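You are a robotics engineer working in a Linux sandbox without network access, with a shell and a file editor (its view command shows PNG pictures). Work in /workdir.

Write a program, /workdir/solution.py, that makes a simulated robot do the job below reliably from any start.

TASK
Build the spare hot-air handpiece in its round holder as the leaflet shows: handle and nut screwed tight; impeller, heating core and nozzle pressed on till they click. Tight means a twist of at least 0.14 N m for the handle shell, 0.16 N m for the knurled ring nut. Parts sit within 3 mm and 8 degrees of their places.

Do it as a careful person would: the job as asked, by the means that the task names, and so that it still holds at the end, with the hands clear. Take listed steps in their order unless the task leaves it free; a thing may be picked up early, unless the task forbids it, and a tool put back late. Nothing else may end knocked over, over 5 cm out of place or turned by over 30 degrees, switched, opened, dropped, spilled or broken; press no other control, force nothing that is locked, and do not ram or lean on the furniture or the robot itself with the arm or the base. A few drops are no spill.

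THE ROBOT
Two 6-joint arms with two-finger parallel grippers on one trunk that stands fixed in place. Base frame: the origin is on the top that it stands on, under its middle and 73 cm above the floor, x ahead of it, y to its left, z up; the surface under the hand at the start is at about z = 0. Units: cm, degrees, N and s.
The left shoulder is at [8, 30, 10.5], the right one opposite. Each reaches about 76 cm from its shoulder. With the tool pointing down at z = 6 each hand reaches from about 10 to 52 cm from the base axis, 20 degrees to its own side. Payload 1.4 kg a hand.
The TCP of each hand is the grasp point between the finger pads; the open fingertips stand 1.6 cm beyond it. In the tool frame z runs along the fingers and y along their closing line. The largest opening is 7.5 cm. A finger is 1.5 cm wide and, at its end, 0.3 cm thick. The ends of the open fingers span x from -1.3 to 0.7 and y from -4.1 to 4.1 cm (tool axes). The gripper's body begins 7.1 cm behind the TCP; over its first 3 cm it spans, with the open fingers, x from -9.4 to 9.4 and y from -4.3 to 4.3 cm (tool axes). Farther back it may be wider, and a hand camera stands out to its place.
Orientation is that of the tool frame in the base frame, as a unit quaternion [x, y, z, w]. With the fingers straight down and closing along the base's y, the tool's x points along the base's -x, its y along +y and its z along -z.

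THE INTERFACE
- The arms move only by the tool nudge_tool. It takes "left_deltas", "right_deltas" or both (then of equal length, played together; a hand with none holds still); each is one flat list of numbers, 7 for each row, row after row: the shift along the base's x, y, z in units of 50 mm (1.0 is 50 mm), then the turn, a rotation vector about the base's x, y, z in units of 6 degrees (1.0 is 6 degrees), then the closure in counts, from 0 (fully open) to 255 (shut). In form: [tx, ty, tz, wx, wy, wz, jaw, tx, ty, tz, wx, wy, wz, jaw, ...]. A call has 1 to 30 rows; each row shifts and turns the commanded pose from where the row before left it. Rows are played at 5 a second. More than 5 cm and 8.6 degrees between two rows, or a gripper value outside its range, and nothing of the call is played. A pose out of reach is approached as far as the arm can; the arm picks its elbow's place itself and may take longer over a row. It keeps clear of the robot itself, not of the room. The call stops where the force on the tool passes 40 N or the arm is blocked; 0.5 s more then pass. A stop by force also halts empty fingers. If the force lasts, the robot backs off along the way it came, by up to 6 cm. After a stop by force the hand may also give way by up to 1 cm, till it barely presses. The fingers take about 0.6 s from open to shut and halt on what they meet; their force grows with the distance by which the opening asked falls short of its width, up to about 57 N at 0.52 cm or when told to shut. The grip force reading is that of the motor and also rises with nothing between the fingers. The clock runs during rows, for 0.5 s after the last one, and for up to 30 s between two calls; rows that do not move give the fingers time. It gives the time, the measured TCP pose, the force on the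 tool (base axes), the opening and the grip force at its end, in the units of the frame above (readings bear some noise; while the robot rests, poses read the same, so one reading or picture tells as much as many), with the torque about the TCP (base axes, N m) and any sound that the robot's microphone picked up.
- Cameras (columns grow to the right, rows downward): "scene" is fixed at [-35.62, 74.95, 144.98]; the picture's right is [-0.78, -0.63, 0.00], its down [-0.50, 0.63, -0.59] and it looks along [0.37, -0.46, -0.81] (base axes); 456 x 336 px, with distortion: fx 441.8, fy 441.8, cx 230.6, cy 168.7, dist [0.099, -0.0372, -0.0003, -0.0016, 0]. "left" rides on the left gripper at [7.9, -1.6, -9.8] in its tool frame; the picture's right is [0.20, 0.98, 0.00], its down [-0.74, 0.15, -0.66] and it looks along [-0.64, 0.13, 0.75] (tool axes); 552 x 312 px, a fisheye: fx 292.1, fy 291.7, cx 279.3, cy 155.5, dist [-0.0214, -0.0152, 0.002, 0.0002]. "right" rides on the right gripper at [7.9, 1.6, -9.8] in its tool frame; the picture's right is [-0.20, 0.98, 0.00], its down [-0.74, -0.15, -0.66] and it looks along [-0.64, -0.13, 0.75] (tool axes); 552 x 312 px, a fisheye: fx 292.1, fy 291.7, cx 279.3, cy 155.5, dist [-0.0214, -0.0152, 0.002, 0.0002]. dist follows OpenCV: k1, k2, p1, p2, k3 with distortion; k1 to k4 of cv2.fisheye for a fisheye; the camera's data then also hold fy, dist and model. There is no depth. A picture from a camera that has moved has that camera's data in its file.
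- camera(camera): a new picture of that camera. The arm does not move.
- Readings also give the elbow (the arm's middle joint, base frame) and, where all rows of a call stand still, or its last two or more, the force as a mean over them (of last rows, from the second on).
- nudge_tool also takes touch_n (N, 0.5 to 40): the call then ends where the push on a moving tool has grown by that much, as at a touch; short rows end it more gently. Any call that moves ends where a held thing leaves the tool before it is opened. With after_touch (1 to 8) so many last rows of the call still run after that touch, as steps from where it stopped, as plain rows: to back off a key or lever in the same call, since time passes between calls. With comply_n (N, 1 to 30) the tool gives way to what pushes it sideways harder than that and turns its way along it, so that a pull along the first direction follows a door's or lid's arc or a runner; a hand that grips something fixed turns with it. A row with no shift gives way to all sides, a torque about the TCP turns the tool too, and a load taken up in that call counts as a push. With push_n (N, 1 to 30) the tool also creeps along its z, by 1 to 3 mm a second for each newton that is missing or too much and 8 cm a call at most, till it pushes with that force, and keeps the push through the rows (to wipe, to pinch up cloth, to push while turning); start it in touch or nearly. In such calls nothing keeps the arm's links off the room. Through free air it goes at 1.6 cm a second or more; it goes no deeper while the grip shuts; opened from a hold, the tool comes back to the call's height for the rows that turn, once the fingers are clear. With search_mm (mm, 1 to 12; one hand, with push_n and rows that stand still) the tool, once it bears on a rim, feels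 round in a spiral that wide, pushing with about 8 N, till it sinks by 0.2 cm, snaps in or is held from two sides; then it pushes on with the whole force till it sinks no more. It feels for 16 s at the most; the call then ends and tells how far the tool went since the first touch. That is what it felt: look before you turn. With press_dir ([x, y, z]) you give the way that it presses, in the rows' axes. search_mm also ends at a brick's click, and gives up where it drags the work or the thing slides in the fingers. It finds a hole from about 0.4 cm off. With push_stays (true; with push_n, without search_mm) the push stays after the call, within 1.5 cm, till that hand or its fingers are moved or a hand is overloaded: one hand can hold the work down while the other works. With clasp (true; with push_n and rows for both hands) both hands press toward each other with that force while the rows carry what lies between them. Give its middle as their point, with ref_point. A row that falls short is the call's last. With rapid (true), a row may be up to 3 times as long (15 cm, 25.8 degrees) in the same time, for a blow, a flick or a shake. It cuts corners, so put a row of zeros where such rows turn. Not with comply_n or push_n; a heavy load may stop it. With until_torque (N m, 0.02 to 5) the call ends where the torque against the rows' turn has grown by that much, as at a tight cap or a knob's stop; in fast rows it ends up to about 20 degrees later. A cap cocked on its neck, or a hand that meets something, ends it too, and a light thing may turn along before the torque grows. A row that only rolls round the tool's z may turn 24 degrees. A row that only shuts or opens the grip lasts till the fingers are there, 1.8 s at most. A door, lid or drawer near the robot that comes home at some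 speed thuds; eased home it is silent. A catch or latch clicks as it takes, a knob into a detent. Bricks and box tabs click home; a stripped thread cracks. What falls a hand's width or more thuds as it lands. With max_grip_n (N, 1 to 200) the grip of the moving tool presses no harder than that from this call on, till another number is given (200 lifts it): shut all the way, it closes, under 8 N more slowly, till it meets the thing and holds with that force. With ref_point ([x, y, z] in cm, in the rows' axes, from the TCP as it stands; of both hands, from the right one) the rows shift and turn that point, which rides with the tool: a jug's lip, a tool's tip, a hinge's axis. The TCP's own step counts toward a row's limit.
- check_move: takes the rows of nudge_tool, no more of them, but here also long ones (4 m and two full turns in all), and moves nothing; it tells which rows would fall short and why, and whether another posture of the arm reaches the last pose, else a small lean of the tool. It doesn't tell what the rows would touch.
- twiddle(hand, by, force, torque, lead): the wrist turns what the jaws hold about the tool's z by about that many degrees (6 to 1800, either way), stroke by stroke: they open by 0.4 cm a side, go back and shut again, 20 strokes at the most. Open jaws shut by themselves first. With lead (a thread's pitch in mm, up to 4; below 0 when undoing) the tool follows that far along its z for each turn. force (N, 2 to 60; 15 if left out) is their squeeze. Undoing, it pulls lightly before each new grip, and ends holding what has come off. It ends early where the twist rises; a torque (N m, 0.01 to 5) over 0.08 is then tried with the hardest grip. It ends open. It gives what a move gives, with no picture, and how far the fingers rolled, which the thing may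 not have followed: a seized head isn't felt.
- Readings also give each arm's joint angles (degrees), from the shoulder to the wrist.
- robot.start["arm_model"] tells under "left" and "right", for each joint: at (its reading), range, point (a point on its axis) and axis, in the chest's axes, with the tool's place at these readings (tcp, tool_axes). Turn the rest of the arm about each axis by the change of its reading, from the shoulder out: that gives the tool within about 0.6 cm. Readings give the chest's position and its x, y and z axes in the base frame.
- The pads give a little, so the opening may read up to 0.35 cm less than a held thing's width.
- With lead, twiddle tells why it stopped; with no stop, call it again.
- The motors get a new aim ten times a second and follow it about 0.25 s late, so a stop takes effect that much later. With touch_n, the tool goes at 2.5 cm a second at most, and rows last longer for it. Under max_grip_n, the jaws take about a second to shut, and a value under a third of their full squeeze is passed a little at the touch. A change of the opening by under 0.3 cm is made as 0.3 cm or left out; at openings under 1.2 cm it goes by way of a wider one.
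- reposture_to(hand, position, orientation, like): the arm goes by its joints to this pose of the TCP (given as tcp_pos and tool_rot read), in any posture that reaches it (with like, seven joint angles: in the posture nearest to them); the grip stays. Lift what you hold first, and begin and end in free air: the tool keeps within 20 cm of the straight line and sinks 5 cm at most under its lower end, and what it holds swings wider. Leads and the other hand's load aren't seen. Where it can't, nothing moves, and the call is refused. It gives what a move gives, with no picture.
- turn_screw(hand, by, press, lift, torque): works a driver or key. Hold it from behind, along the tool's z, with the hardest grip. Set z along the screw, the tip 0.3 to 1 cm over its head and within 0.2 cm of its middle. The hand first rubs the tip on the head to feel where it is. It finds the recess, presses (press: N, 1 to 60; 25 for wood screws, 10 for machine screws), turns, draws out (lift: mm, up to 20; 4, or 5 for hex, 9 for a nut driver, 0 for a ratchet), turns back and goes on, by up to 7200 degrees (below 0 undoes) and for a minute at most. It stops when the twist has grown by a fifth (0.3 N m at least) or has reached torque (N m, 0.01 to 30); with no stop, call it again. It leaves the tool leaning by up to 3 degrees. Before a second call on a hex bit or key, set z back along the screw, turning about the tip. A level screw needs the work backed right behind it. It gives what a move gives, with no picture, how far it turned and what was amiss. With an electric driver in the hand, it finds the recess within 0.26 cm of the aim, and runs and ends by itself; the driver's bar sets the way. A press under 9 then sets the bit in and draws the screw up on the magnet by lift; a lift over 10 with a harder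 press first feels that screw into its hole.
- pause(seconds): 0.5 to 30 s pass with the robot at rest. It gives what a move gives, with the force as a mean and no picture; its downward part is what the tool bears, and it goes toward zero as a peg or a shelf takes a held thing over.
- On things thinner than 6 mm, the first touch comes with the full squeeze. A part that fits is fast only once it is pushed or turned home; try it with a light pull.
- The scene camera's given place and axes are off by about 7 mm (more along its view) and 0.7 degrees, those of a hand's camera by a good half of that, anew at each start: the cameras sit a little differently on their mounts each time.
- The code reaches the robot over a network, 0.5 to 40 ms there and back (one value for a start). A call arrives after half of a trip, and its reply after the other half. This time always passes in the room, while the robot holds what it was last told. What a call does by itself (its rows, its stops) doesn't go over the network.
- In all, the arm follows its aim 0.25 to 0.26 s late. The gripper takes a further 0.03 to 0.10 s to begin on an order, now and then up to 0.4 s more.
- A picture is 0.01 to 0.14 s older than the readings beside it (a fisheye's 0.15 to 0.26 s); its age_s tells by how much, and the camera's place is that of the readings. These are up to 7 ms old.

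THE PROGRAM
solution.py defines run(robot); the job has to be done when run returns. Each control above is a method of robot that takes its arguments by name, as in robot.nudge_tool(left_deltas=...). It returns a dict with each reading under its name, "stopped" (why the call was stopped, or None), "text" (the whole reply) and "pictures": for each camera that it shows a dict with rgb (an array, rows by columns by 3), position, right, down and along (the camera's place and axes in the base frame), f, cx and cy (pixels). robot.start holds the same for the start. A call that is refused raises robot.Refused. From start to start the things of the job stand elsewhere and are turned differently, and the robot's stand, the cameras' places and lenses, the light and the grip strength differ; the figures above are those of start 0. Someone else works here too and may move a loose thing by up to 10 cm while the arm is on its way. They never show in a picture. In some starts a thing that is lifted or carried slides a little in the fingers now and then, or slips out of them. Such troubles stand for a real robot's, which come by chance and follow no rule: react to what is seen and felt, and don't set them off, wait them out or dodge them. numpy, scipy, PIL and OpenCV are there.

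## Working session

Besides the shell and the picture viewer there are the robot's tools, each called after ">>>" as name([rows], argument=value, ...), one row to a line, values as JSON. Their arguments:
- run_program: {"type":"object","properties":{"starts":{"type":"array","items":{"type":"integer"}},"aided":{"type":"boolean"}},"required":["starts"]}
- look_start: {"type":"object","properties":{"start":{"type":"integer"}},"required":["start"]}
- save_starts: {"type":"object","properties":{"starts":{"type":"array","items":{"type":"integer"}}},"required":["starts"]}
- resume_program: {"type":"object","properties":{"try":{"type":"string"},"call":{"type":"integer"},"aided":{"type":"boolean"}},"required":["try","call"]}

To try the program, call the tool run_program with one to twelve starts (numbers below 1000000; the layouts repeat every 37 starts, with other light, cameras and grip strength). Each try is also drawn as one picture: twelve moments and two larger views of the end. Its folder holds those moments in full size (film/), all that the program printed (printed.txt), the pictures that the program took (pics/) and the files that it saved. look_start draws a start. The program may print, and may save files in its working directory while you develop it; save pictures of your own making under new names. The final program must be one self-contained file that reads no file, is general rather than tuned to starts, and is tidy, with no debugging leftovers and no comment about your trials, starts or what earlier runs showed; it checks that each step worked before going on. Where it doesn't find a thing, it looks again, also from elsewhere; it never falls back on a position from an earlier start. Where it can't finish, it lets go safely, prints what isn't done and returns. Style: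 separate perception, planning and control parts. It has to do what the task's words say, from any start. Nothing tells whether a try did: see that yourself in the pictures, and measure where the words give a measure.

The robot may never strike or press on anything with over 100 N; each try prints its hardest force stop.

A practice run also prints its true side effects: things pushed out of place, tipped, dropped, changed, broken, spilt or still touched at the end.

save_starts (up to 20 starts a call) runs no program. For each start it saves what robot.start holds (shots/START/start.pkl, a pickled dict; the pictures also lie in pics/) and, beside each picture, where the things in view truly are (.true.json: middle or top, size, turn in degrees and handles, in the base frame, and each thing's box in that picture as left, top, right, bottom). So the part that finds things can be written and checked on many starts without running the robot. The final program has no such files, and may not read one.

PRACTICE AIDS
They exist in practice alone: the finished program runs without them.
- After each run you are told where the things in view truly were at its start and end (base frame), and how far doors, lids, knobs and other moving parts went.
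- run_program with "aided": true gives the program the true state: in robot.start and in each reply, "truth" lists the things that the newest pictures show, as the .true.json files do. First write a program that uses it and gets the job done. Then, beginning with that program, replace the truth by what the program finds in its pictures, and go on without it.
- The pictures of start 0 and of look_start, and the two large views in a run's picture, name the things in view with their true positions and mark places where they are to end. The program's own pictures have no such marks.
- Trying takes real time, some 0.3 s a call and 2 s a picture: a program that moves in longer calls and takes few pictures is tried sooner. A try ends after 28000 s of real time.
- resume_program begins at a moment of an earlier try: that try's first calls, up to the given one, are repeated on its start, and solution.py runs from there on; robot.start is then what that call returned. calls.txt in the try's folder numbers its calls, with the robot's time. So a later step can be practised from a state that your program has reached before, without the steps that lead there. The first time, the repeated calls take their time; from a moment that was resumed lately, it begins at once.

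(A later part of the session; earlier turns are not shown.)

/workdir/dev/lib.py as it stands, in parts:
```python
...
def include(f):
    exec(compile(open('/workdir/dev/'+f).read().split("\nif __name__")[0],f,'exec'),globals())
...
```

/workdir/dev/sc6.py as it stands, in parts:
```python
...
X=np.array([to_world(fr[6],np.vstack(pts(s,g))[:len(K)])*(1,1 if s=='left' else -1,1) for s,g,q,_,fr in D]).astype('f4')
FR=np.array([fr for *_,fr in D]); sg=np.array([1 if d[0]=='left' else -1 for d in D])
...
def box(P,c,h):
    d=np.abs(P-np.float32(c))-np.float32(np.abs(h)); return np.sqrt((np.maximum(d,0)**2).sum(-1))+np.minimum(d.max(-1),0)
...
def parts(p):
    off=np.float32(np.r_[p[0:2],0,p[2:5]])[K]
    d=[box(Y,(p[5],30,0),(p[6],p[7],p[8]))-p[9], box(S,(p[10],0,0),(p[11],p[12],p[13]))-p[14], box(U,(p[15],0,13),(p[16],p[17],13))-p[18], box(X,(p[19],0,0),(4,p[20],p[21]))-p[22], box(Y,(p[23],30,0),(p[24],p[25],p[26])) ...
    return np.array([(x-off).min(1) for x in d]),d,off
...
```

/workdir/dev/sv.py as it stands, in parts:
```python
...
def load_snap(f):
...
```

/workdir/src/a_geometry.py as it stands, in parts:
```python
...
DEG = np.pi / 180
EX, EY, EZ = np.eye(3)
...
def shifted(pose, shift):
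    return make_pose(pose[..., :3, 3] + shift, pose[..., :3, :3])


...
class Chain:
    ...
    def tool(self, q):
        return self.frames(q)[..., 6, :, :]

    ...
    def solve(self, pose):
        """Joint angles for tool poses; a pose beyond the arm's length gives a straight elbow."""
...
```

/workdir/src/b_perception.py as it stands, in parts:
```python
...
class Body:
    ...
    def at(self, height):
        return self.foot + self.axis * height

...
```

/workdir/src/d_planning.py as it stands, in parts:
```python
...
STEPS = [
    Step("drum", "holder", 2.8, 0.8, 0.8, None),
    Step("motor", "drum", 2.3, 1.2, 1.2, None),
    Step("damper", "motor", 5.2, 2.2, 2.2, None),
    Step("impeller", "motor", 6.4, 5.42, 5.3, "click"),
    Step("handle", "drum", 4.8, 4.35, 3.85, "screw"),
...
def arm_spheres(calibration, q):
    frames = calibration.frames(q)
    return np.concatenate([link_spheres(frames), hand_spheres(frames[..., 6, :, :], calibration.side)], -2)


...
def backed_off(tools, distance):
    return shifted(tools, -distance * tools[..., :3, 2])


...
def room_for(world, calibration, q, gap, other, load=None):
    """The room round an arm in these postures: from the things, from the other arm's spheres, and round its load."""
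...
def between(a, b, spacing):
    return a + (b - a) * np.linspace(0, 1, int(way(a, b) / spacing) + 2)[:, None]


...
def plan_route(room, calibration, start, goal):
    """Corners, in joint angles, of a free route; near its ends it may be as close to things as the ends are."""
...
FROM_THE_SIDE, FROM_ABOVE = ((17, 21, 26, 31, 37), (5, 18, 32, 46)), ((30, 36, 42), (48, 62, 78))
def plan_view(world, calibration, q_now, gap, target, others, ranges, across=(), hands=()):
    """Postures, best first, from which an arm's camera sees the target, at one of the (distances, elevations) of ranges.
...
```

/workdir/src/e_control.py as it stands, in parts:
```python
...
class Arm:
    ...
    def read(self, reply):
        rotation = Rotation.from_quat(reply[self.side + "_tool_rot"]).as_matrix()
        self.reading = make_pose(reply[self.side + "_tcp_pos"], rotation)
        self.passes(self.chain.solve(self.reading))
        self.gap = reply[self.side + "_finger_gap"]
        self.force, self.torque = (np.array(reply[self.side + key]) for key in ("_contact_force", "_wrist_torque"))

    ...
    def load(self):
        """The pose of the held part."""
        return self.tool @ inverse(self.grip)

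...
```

View /workdir/view/a.png

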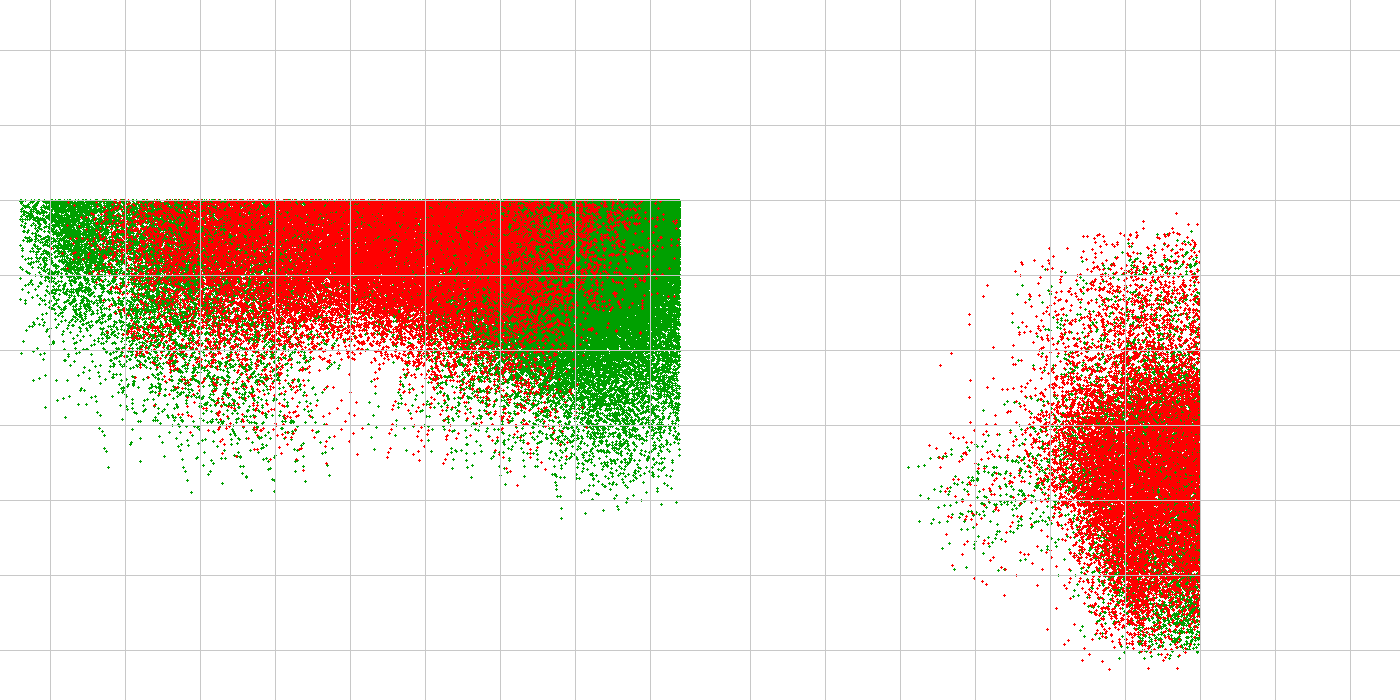

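```bash
cd /workdir; export OMP_NUM_THREADS=1 OPENBLAS_NUM_THREADS=1; sed -n '1,/^p0=/p' dev/sc5.py > dev/sc6.py; cat >> dev/sc6.py <<'E'
p=pickle.load(open('/tmp/sc5.pkl','rb')); M,d,off=parts(p); rest=M[[0,1,2,4]].min(0)
near=np.hypot(X[...,0],X[...,1]).min(1)<12; Xn=X[near]; bn=b[near]; rn=rest[near]
def res(v):
    m=np.minimum((box(Xn,(v[0],0,0),(v[1],v[2],v[3]))-v[4]-off).min(1),rn); return np.where(bn,m,np.minimum(m,0))
for top in (10,20,40):
    r=least_squares(res,[0,.5,.5,top,3],loss='soft_l1',f_scale=0.3,max_nfev=20,jac=lambda p:np.array([(res(p+0.05*e)-res(p-0.05*e))/0.1 for e in np.eye(len(p))]).T)
    e=res(r.x); print(r.x,r.cost,np.percentile(e[bn&(rn>1.2)],[2,10,50,90,98]),np.percentile(e[~bn],[0,2,10]))
bad=np.flatnonzero(bn&(e>1.5))
for i in bad[:20]: print(e[i].round(1),FR[near][i,6,:3,3]*(1,sg[near][i],1),FR[near][i,6,:3,2],FR[near][i,3,:3,3]*(1,sg[near][i],1))
E
python dev/sc6.py
```

```text
299
[-0.18  0.    0.94  9.17  3.12] 44.94520887125802 [-1.44 -0.91  0.19  1.76  3.03] [-1.44 -0.92 -0.3 ]
[ 2.29 -5.46  8.75 31.11 -5.26] 34.29226069569805 [-1.03 -0.8   0.13  1.34  2.2 ] [-1.04 -0.99 -0.34]
[  6.18 -11.49  28.24  40.   -12.3 ] 18.350907982822058 [-0.08 -0.07  0.    1.23  1.65] [-0.81 -0.39 -0.07]
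1.8 [10.57  4.21  4.08] [ 0.12 -0.1  -0.99] [12.61  7.29 28.33]
1.8 [13.03  0.66  8.49] [ 0.31  0.08 -0.95] [11.99 -1.84 32.9 ]
1.6 [13.05  4.67  6.31] [ 0.46 -0.05 -0.89] [ 9.16  6.35 30.42]
1.5 [12.83  7.41  7.15] [ 0.36 -0.14 -0.92] [10.83  5.84 31.58]
1.6 [11.02  0.19  3.56] [ 0.12 -0.03 -0.99] [13.2   1.59 27.97]
1.5 [11.13 -0.5   5.41] [ 0.09 -0.04 -0.99] [13.6  -0.73 29.78]
1.8 [11.93 -4.96  2.91] [ 0.14  0.11 -0.98] [13.24 -4.23 27.38]
```

```bash
cd /workdir; export OMP_NUM_THREADS=1 OPENBLAS_NUM_THREADS=1; for k in 6 10 14 12 7 0; do echo == $k; grep -hE " (gone|found|SETBACK|TRUTH-MOVED|ASIDE) |take nozzle|survey" runs/031_start$k/log.txt | grep -v "no way to\|motor was not\|nut does" | cut -c1-150 | sed 's/ w=[0-9]*//; s/@.*//' | tail -n 24| head -24; done
```

```text
== 6
1138 t=1545 found nozzle z 1.97 tilt 116.3/98 err [ 17.1 -11.5  -2.5] [35.21 -3.55  1.15]
1141 t=1561 take nozzle z 1.97 tilt 116.2/98 err [ 16.7 -11.   -2.5] moved [-0.4  0.7 -0.  -0.2 -0.1 -0.4] worth 0.17
1141 t=1561 SETBACK a part is not where it was 
1292 t=1758 found nozzle z 1.98 tilt 116.3/98 err [ 16.9 -11.7  -2.4] [35.19 -3.57  1.16]
1295 t=1773 take nozzle z 1.99 tilt 116.5/98 err [ 17.5 -11.3  -2.4] moved [ 0.6  0.5  0.1 -0.2  0.2 -0.2] worth 0.23
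1295 t=1773 SETBACK a part is not where it was 
1446 t=1972 found nozzle z 1.98 tilt 116.3/98 err [ 17.  -11.6  -2.4] [35.2  -3.56  1.16]
1449 t=1987 take nozzle z 1.98 tilt 116.3/98 err [ 16.5 -11.   -2.4] moved [-0.6  0.8 -0.  -0.2 -0.1 -0.4] worth 0.21
1449 t=1987 SETBACK a part is not where it was 
1600 t=2184 found nozzle z 1.97 tilt 116.3/98 err [ 17.1 -11.8  -2.4] [35.21 -3.58  1.16]
1603 t=2200 take nozzle z 1.98 tilt 116.4/98 err [ 17.5 -11.8  -2.4] moved [ 0.4  0.1  0.1 -0.2  0.1 -0.2] worth 0.16
1603 t=2200 SETBACK a part is not where it was 
1682 t=2302 found nozzle z 1.98 tilt 116.3/98 err [ 17.  -11.6  -2.4] [35.2  -3.56  1.16]
1685 t=2317 take nozzle z 1.98 tilt 116.3/98 err [ 17.4 -11.4  -2.4] moved [0.4 0.2 0.  0.  0.  0. ] worth 0.27
1698 t=2328 TRUTH-MOVED nozzle [32.9, -2.6, 1.4] -> [32.2, -3.1, 1.5] tilt 98 95 last seen call 1697
1698 t=2330 SETBACK the fingers did not close on the nozzle 
1707 t=2348 found nozzle z 1.96 tilt 116.0/115 err [ 4.2 -3.8  0.5] [31.52 -3.48  1.15]
1710 t=2354 take nozzle z 1.92 tilt 114.7/115 err [ 3.9 -6.2  0.4] moved [-0.5 -2.6 -0.4  1.3  0.2 -0.9] worth 0.57
1732 t=2381 take nozzle z 1.99 tilt 116.3/115 err [ 6.8 -3.   0.7] moved [ 3.6 -0.8 -0.   0.6  0.7 -1.8] worth 0.62
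1754 t=2407 TRUTH-MOVED nozzle [19.7, -5.0, 1.9] -> [15.9, -10.2, 1.9] tilt 0 0 last seen call 1753
1756 t=2412 take nozzle z 0.00 tilt 0.0/0 err [40.5 51.8 -0.5] moved [ 4.7 -0.2  0.  -0.  -0.   0. ] worth -0.35
1756 t=2412 SETBACK a part is not where it was 
1763 t=2426 found nozzle z 0.01 tilt 0.0/0 err [ 3.2 -2.5 -0.4] [ 16.22 -10.45   1.86]
1767 t=2435 take nozzle z 0.01 tilt 0.0/0 err [ 4.7 -3.4 -0.4] moved [ 1.4 -0.9  0.  -0.  -0.  -0. ] worth 0.57
== 10
74 t=92 survey holder [33.4  -6.08 -0.02] missing [] furniture 7
187 t=255 TRUTH-MOVED impeller [32.6, 27.0, 0.7] -> [24.6, 27.3, 0.7] tilt 0 0 last seen call 186
188 t=257 TRUTH-MOVED impeller [24.6, 27.3, 0.7] -> [23.3, 27.4, 0.7] tilt 0 0 last seen call 187
189 t=258 SETBACK a part is not where it was 
195 t=269 found impeller z -0.00 tilt 0.0/0 err [ 4.4  1.1 -0. ] [23.74 27.51  0.7 ]
351 t=402 ASIDE core 9.92
787 t=961 SETBACK a part is not where it was 
793 t=977 found insulator z 0.01 tilt 0.0/0 err [ 3.  -2.1  0.1] [ 34.1  -24.31   0.41]
1052 t=1342 take nozzle z 1.85 tilt 114.0/115 err [ 2.9 -5.1 -0. ] moved [-0.6 -2.7 -0.1  0.1 -0.2 -0.3] worth 0.58
1068 t=1363 TRUTH-MOVED nozzle [24.0, 7.8, 2.4] -> [23.6, 5.9, 1.9] tilt 31 0 last seen call 1067
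1072 t=1368 take nozzle z -0.00 tilt 0.0/0 err [ 7.1  2.4 -0.5] moved [ 4.3 -8.4 -0.   0.   0.  -0. ] worth 0.52
1072 t=1368 SETBACK the nozzle has shifted 
1075 t=1371 take nozzle z -0.00 tilt 0.0/0 err [ 6.   2.6 -0.5] moved [-1.1  0.3 -0.  -0.   0.   0. ] worth 0.50
== 14
74 t=91 survey holder [32.95 -5.58 -0.02] missing [] furniture 7
265 t=333 ASIDE nozzle 8.45
268 t=342 take nozzle z 1.87 tilt 114.1/115 err [1.1 3.9 0.2] moved [ 0.6 -0.5 -0.   0.3  0.1 -0.8] worth 0.49
283 t=358 TRUTH-MOVED nozzle [16.0, -11.8, 1.7] -> [15.8, -12.1, 1.1] tilt 139 115 last seen call 282
492 t=654 TRUTH-MOVED trim [15.9, -0.5, 0.6] -> [12.3, 4.5, 0.6] tilt 0 0 last seen call 491
493 t=655 SETBACK a part is not where it was 
499 t=666 found trim z -0.00 tilt 0.0/0 err [-1.1  3.1 -0. ] [12.19  4.81  0.6 ]
1090 t=1414 take nozzle z 1.98 tilt 116.4/115 err [1.2 4.2 0.6] moved [-4.1 -6.6 -0.1 -0.4 -0.5  1.4] worth 0.37
1090 t=1414 SETBACK the nozzle has shifted 
1093 t=1418 take nozzle z 1.97 tilt 116.0/115 err [1.3 4.5 0.6] moved [ 0.   0.4 -0.1 -0.3  0.   0.3] worth 0.31
1110 t=1440 take nozzle z 1.99 tilt 116.5/115 err [-0.9  6.5  0.6] moved [-0.6  1.2 -0.   0.1 -0.  -0. ] worth 0.62
1128 t=1460 TRUTH-MOVED nozzle [24.1, 8.0, 2.6] -> [23.2, 8.3, 1.9] tilt 28 0 last seen call 1127
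1132 t=1469 take nozzle z -0.00 tilt 0.0/0 err [-1.   2.3 -0.5] moved [ 0.4 -1.8 -0.   0.  -0.   0. ] worth 0.56
== 12
167 t=239 SETBACK the motor is not on the stack 
244 t=339 found motor z 0.01 tilt 0.0/12 err [ 185.6 -119.4  -13.9] [51.26 -7.64  2.61]
244 t=339 ASIDE motor inf
244 t=339 ASIDE nozzle 8.59
248 t=365 take nozzle z 1.90 tilt 115.3/115 err [5.7 1.1 0.1] moved [ 1.5 -0.6  0.1  0.4  0.1  0.5] worth 0.36
248 t=365 gone motor z 0.01 tilt 0.0/12 err [ 185.6 -119.4  -13.9] [51.26 -7.64  2.61]
248 t=365 SETBACK a part is not where it was 
255 t=382 found motor z -0.00 tilt 0.0/12 err [293.1 -38.8 -14. ] [62.01  0.42  2.6 ]
255 t=382 ASIDE motor inf
255 t=382 ASIDE mica 8.04
259 t=397 gone motor z -0.00 tilt 0.0/12 err [293.1 -38.8 -14. ] [62.01  0.42  2.6 ]
259 t=397 SETBACK a part is not where it was 
336 t=501 found motor z -0.00 tilt 0.0/12 err [ 186.7 -122.7  -14. ] [51.37 -7.97  2.6 ]
336 t=501 ASIDE motor inf
336 t=501 ASIDE nozzle 8.59
340 t=527 take nozzle z 1.89 tilt 115.3/115 err [5.6 1.5 0. ] moved [ 1.4 -0.1  0.1  0.3  0.1  0.4] worth 0.42
340 t=527 gone motor z -0.00 tilt 0.0/12 err [ 186.7 -122.7  -14. ] [51.37 -7.97  2.6 ]
340 t=527 SETBACK a part is not where it was 
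635 t=935 found motor z 0.00 tilt 0.0/12 err [ 186.9 -122.6  -14. ] [51.39 -7.96  2.6 ]
635 t=935 ASIDE motor inf
635 t=935 ASIDE nozzle 8.59
639 t=961 take nozzle z 1.89 tilt 115.1/115 err [5.8 0.9 0. ] moved [ 1.7 -0.6  0.   0.   0.1 -0.1] worth 0.39
639 t=961 gone motor z 0.00 tilt 0.0/12 err [ 186.9 -122.6  -14. ] [51.39 -7.96  2.6 ]
639 t=961 SETBACK a part is not where it was 
== 7
945 t=1369 ASIDE mica inf
945 t=1369 ASIDE nut 8.00
965 t=1396 ASIDE mica inf
965 t=1396 ASIDE nut 8.00
980 t=1419 ASIDE mica inf
980 t=1419 ASIDE nut 8.00
1000 t=1445 ASIDE mica inf
1000 t=1445 ASIDE nut 8.00
1019 t=1471 ASIDE mica inf
1019 t=1471 ASIDE nut 8.00
1034 t=1494 ASIDE mica inf
1034 t=1494 ASIDE nut 8.00
1049 t=1518 ASIDE mica inf
1049 t=1518 ASIDE nut 8.00
1065 t=1542 ASIDE mica inf
1065 t=1542 ASIDE nut 8.00
1080 t=1565 ASIDE mica inf
1080 t=1565 ASIDE nut 8.00
1099 t=1591 ASIDE mica inf
1099 t=1591 ASIDE nut 8.00
1115 t=1615 ASIDE mica inf
1115 t=1615 ASIDE nut 8.00
1132 t=1640 ASIDE mica inf
1132 t=1640 ASIDE nut 8.00
== 0
74 t=90 survey holder [32.8  -5.78 -0.03] missing [] furniture 7
1415 t=1717 take nozzle z 1.95 tilt 114.7/115 err [-0.4 -1.1  0.8] moved [ 1.2 -1.   0.1  0.1  0.   0.1] worth 0.54
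1434 t=1741 TRUTH-MOVED nozzle [24.4, 7.8, 2.8] -> [26.2, 8.8, 1.9] tilt 34 0 last seen call 1433
1439 t=1754 take nozzle z 0.00 tilt 0.0/0 err [-5.1  1.8 -0.5] moved [ 9.6 -1.   0.  -0.  -0.  -0. ] worth 0.47
1439 t=1754 SETBACK the nozzle has shifted 
1442 t=1756 take nozzle z 0.00 tilt 0.0/0 err [-3.2  2.1 -0.5] moved [ 1.9  0.4  0.   0.  -0.   0. ] worth 0.42
```

```bash
cd /workdir; export OMP_NUM_THREADS=1 OPENBLAS_NUM_THREADS=1; cat > dev/t15.py <<'E'
exec(open('/workdir/dev/lib.py').read()); include('sv.py')
for f in ('runs/031_start1/s0162_setback.pkl',sorted(glob.glob('runs/031_start5/s*_setback.pkl'))[0]):
    st,cal,pics,W=load_snap(f); A=st['arms']; ql,qr=A['left'][7],A['right'][7]; print((ql/DEG).round(),(qr/DEG).round())
    step=STEPS[1]; T=cal['left'].tool(ql); tools=[shifted(T,(h-6.1)*EZ) for h in (2.7,5.8,1.2)]; tools.append(backed_off(tools[2],5))
    sph=np.vstack([arm_spheres(cal['left'],cal['left'].solve(t)) for t in tools]); target=W.built['holder'].at(2.5); eye=(tools[0]@cal['left'].mount)[:3,3]
    G=plan_view(W,cal['right'],qr,7.5,target,sph,FROM_THE_SIDE,[(target-eye)*(1,1,0)],[(tools[0],2.3,'left')])
    room=lambda q: room_for(W,cal['right'],q,7.5,arm_spheres(cal['left'],ql))
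    print(len(G),room(qr[None]))
    for g in G[:8]: print((g/DEG).round(),cal['right'].tool(g)[:3,3],room(g[None]),room(between(qr,g,1.5)).min(),plan_route(room,cal['right'],qr,g) is not None)
E
python dev/t15.py
```

```text
[-51.  21.  -8. -16.  -0. -80.] [-20. -19.  13. -15.   2.   0.]
0 [3.5]
[-59.  33. -13. -15.  15. -59.] [-19. -20.  13. -16.  -2.   1.]
0 [3.5]
```

```bash
cd /workdir/runs; python - <<'E'
import cv2,glob,numpy as np
fs=sorted(glob.glob('031_start4/v0091*'))+sorted(glob.glob('031_start4/v0097*'))+sorted(glob.glob('031_start4/v0123*'))
cv2.imwrite('../view/a.png',np.vstack([cv2.imread(f) for f in fs]))
E
grep -h "measure drum" 031_start*/log.txt | grep -v "z [12]\.[0-7]" | sed 's/.*yaw/yaw/' | cut -c1-7 | tr '\n' ' '; grep -h "HEIGHT drum" 031_start*/log.txt | sed 's/.*yaw/yaw/' | cut -c1-7 | tr '\n' ' '
```

```text
yaw 0 | yaw 0 | yaw 1 | yaw 1 | yaw -1  yaw -1  yaw 1 | yaw 4 | yaw -0  yaw 0 | yaw -1  yaw -0  yaw 2 | yaw 1 | yaw -4  yaw -6  yaw -13 yaw -3  yaw -2  yaw -3  yaw -0  yaw 1 | yaw 0 | yaw -1  yaw -1  yaw -3  yaw -3  yaw -0  yaw -1  yaw 0 | yaw 0 | yaw 0 | yaw 1 | yaw 1 | yaw -1  yaw 2 | yaw -13 yaw -12 yaw -0  yaw 0 | yaw -1  yaw -2  yaw -1  
```

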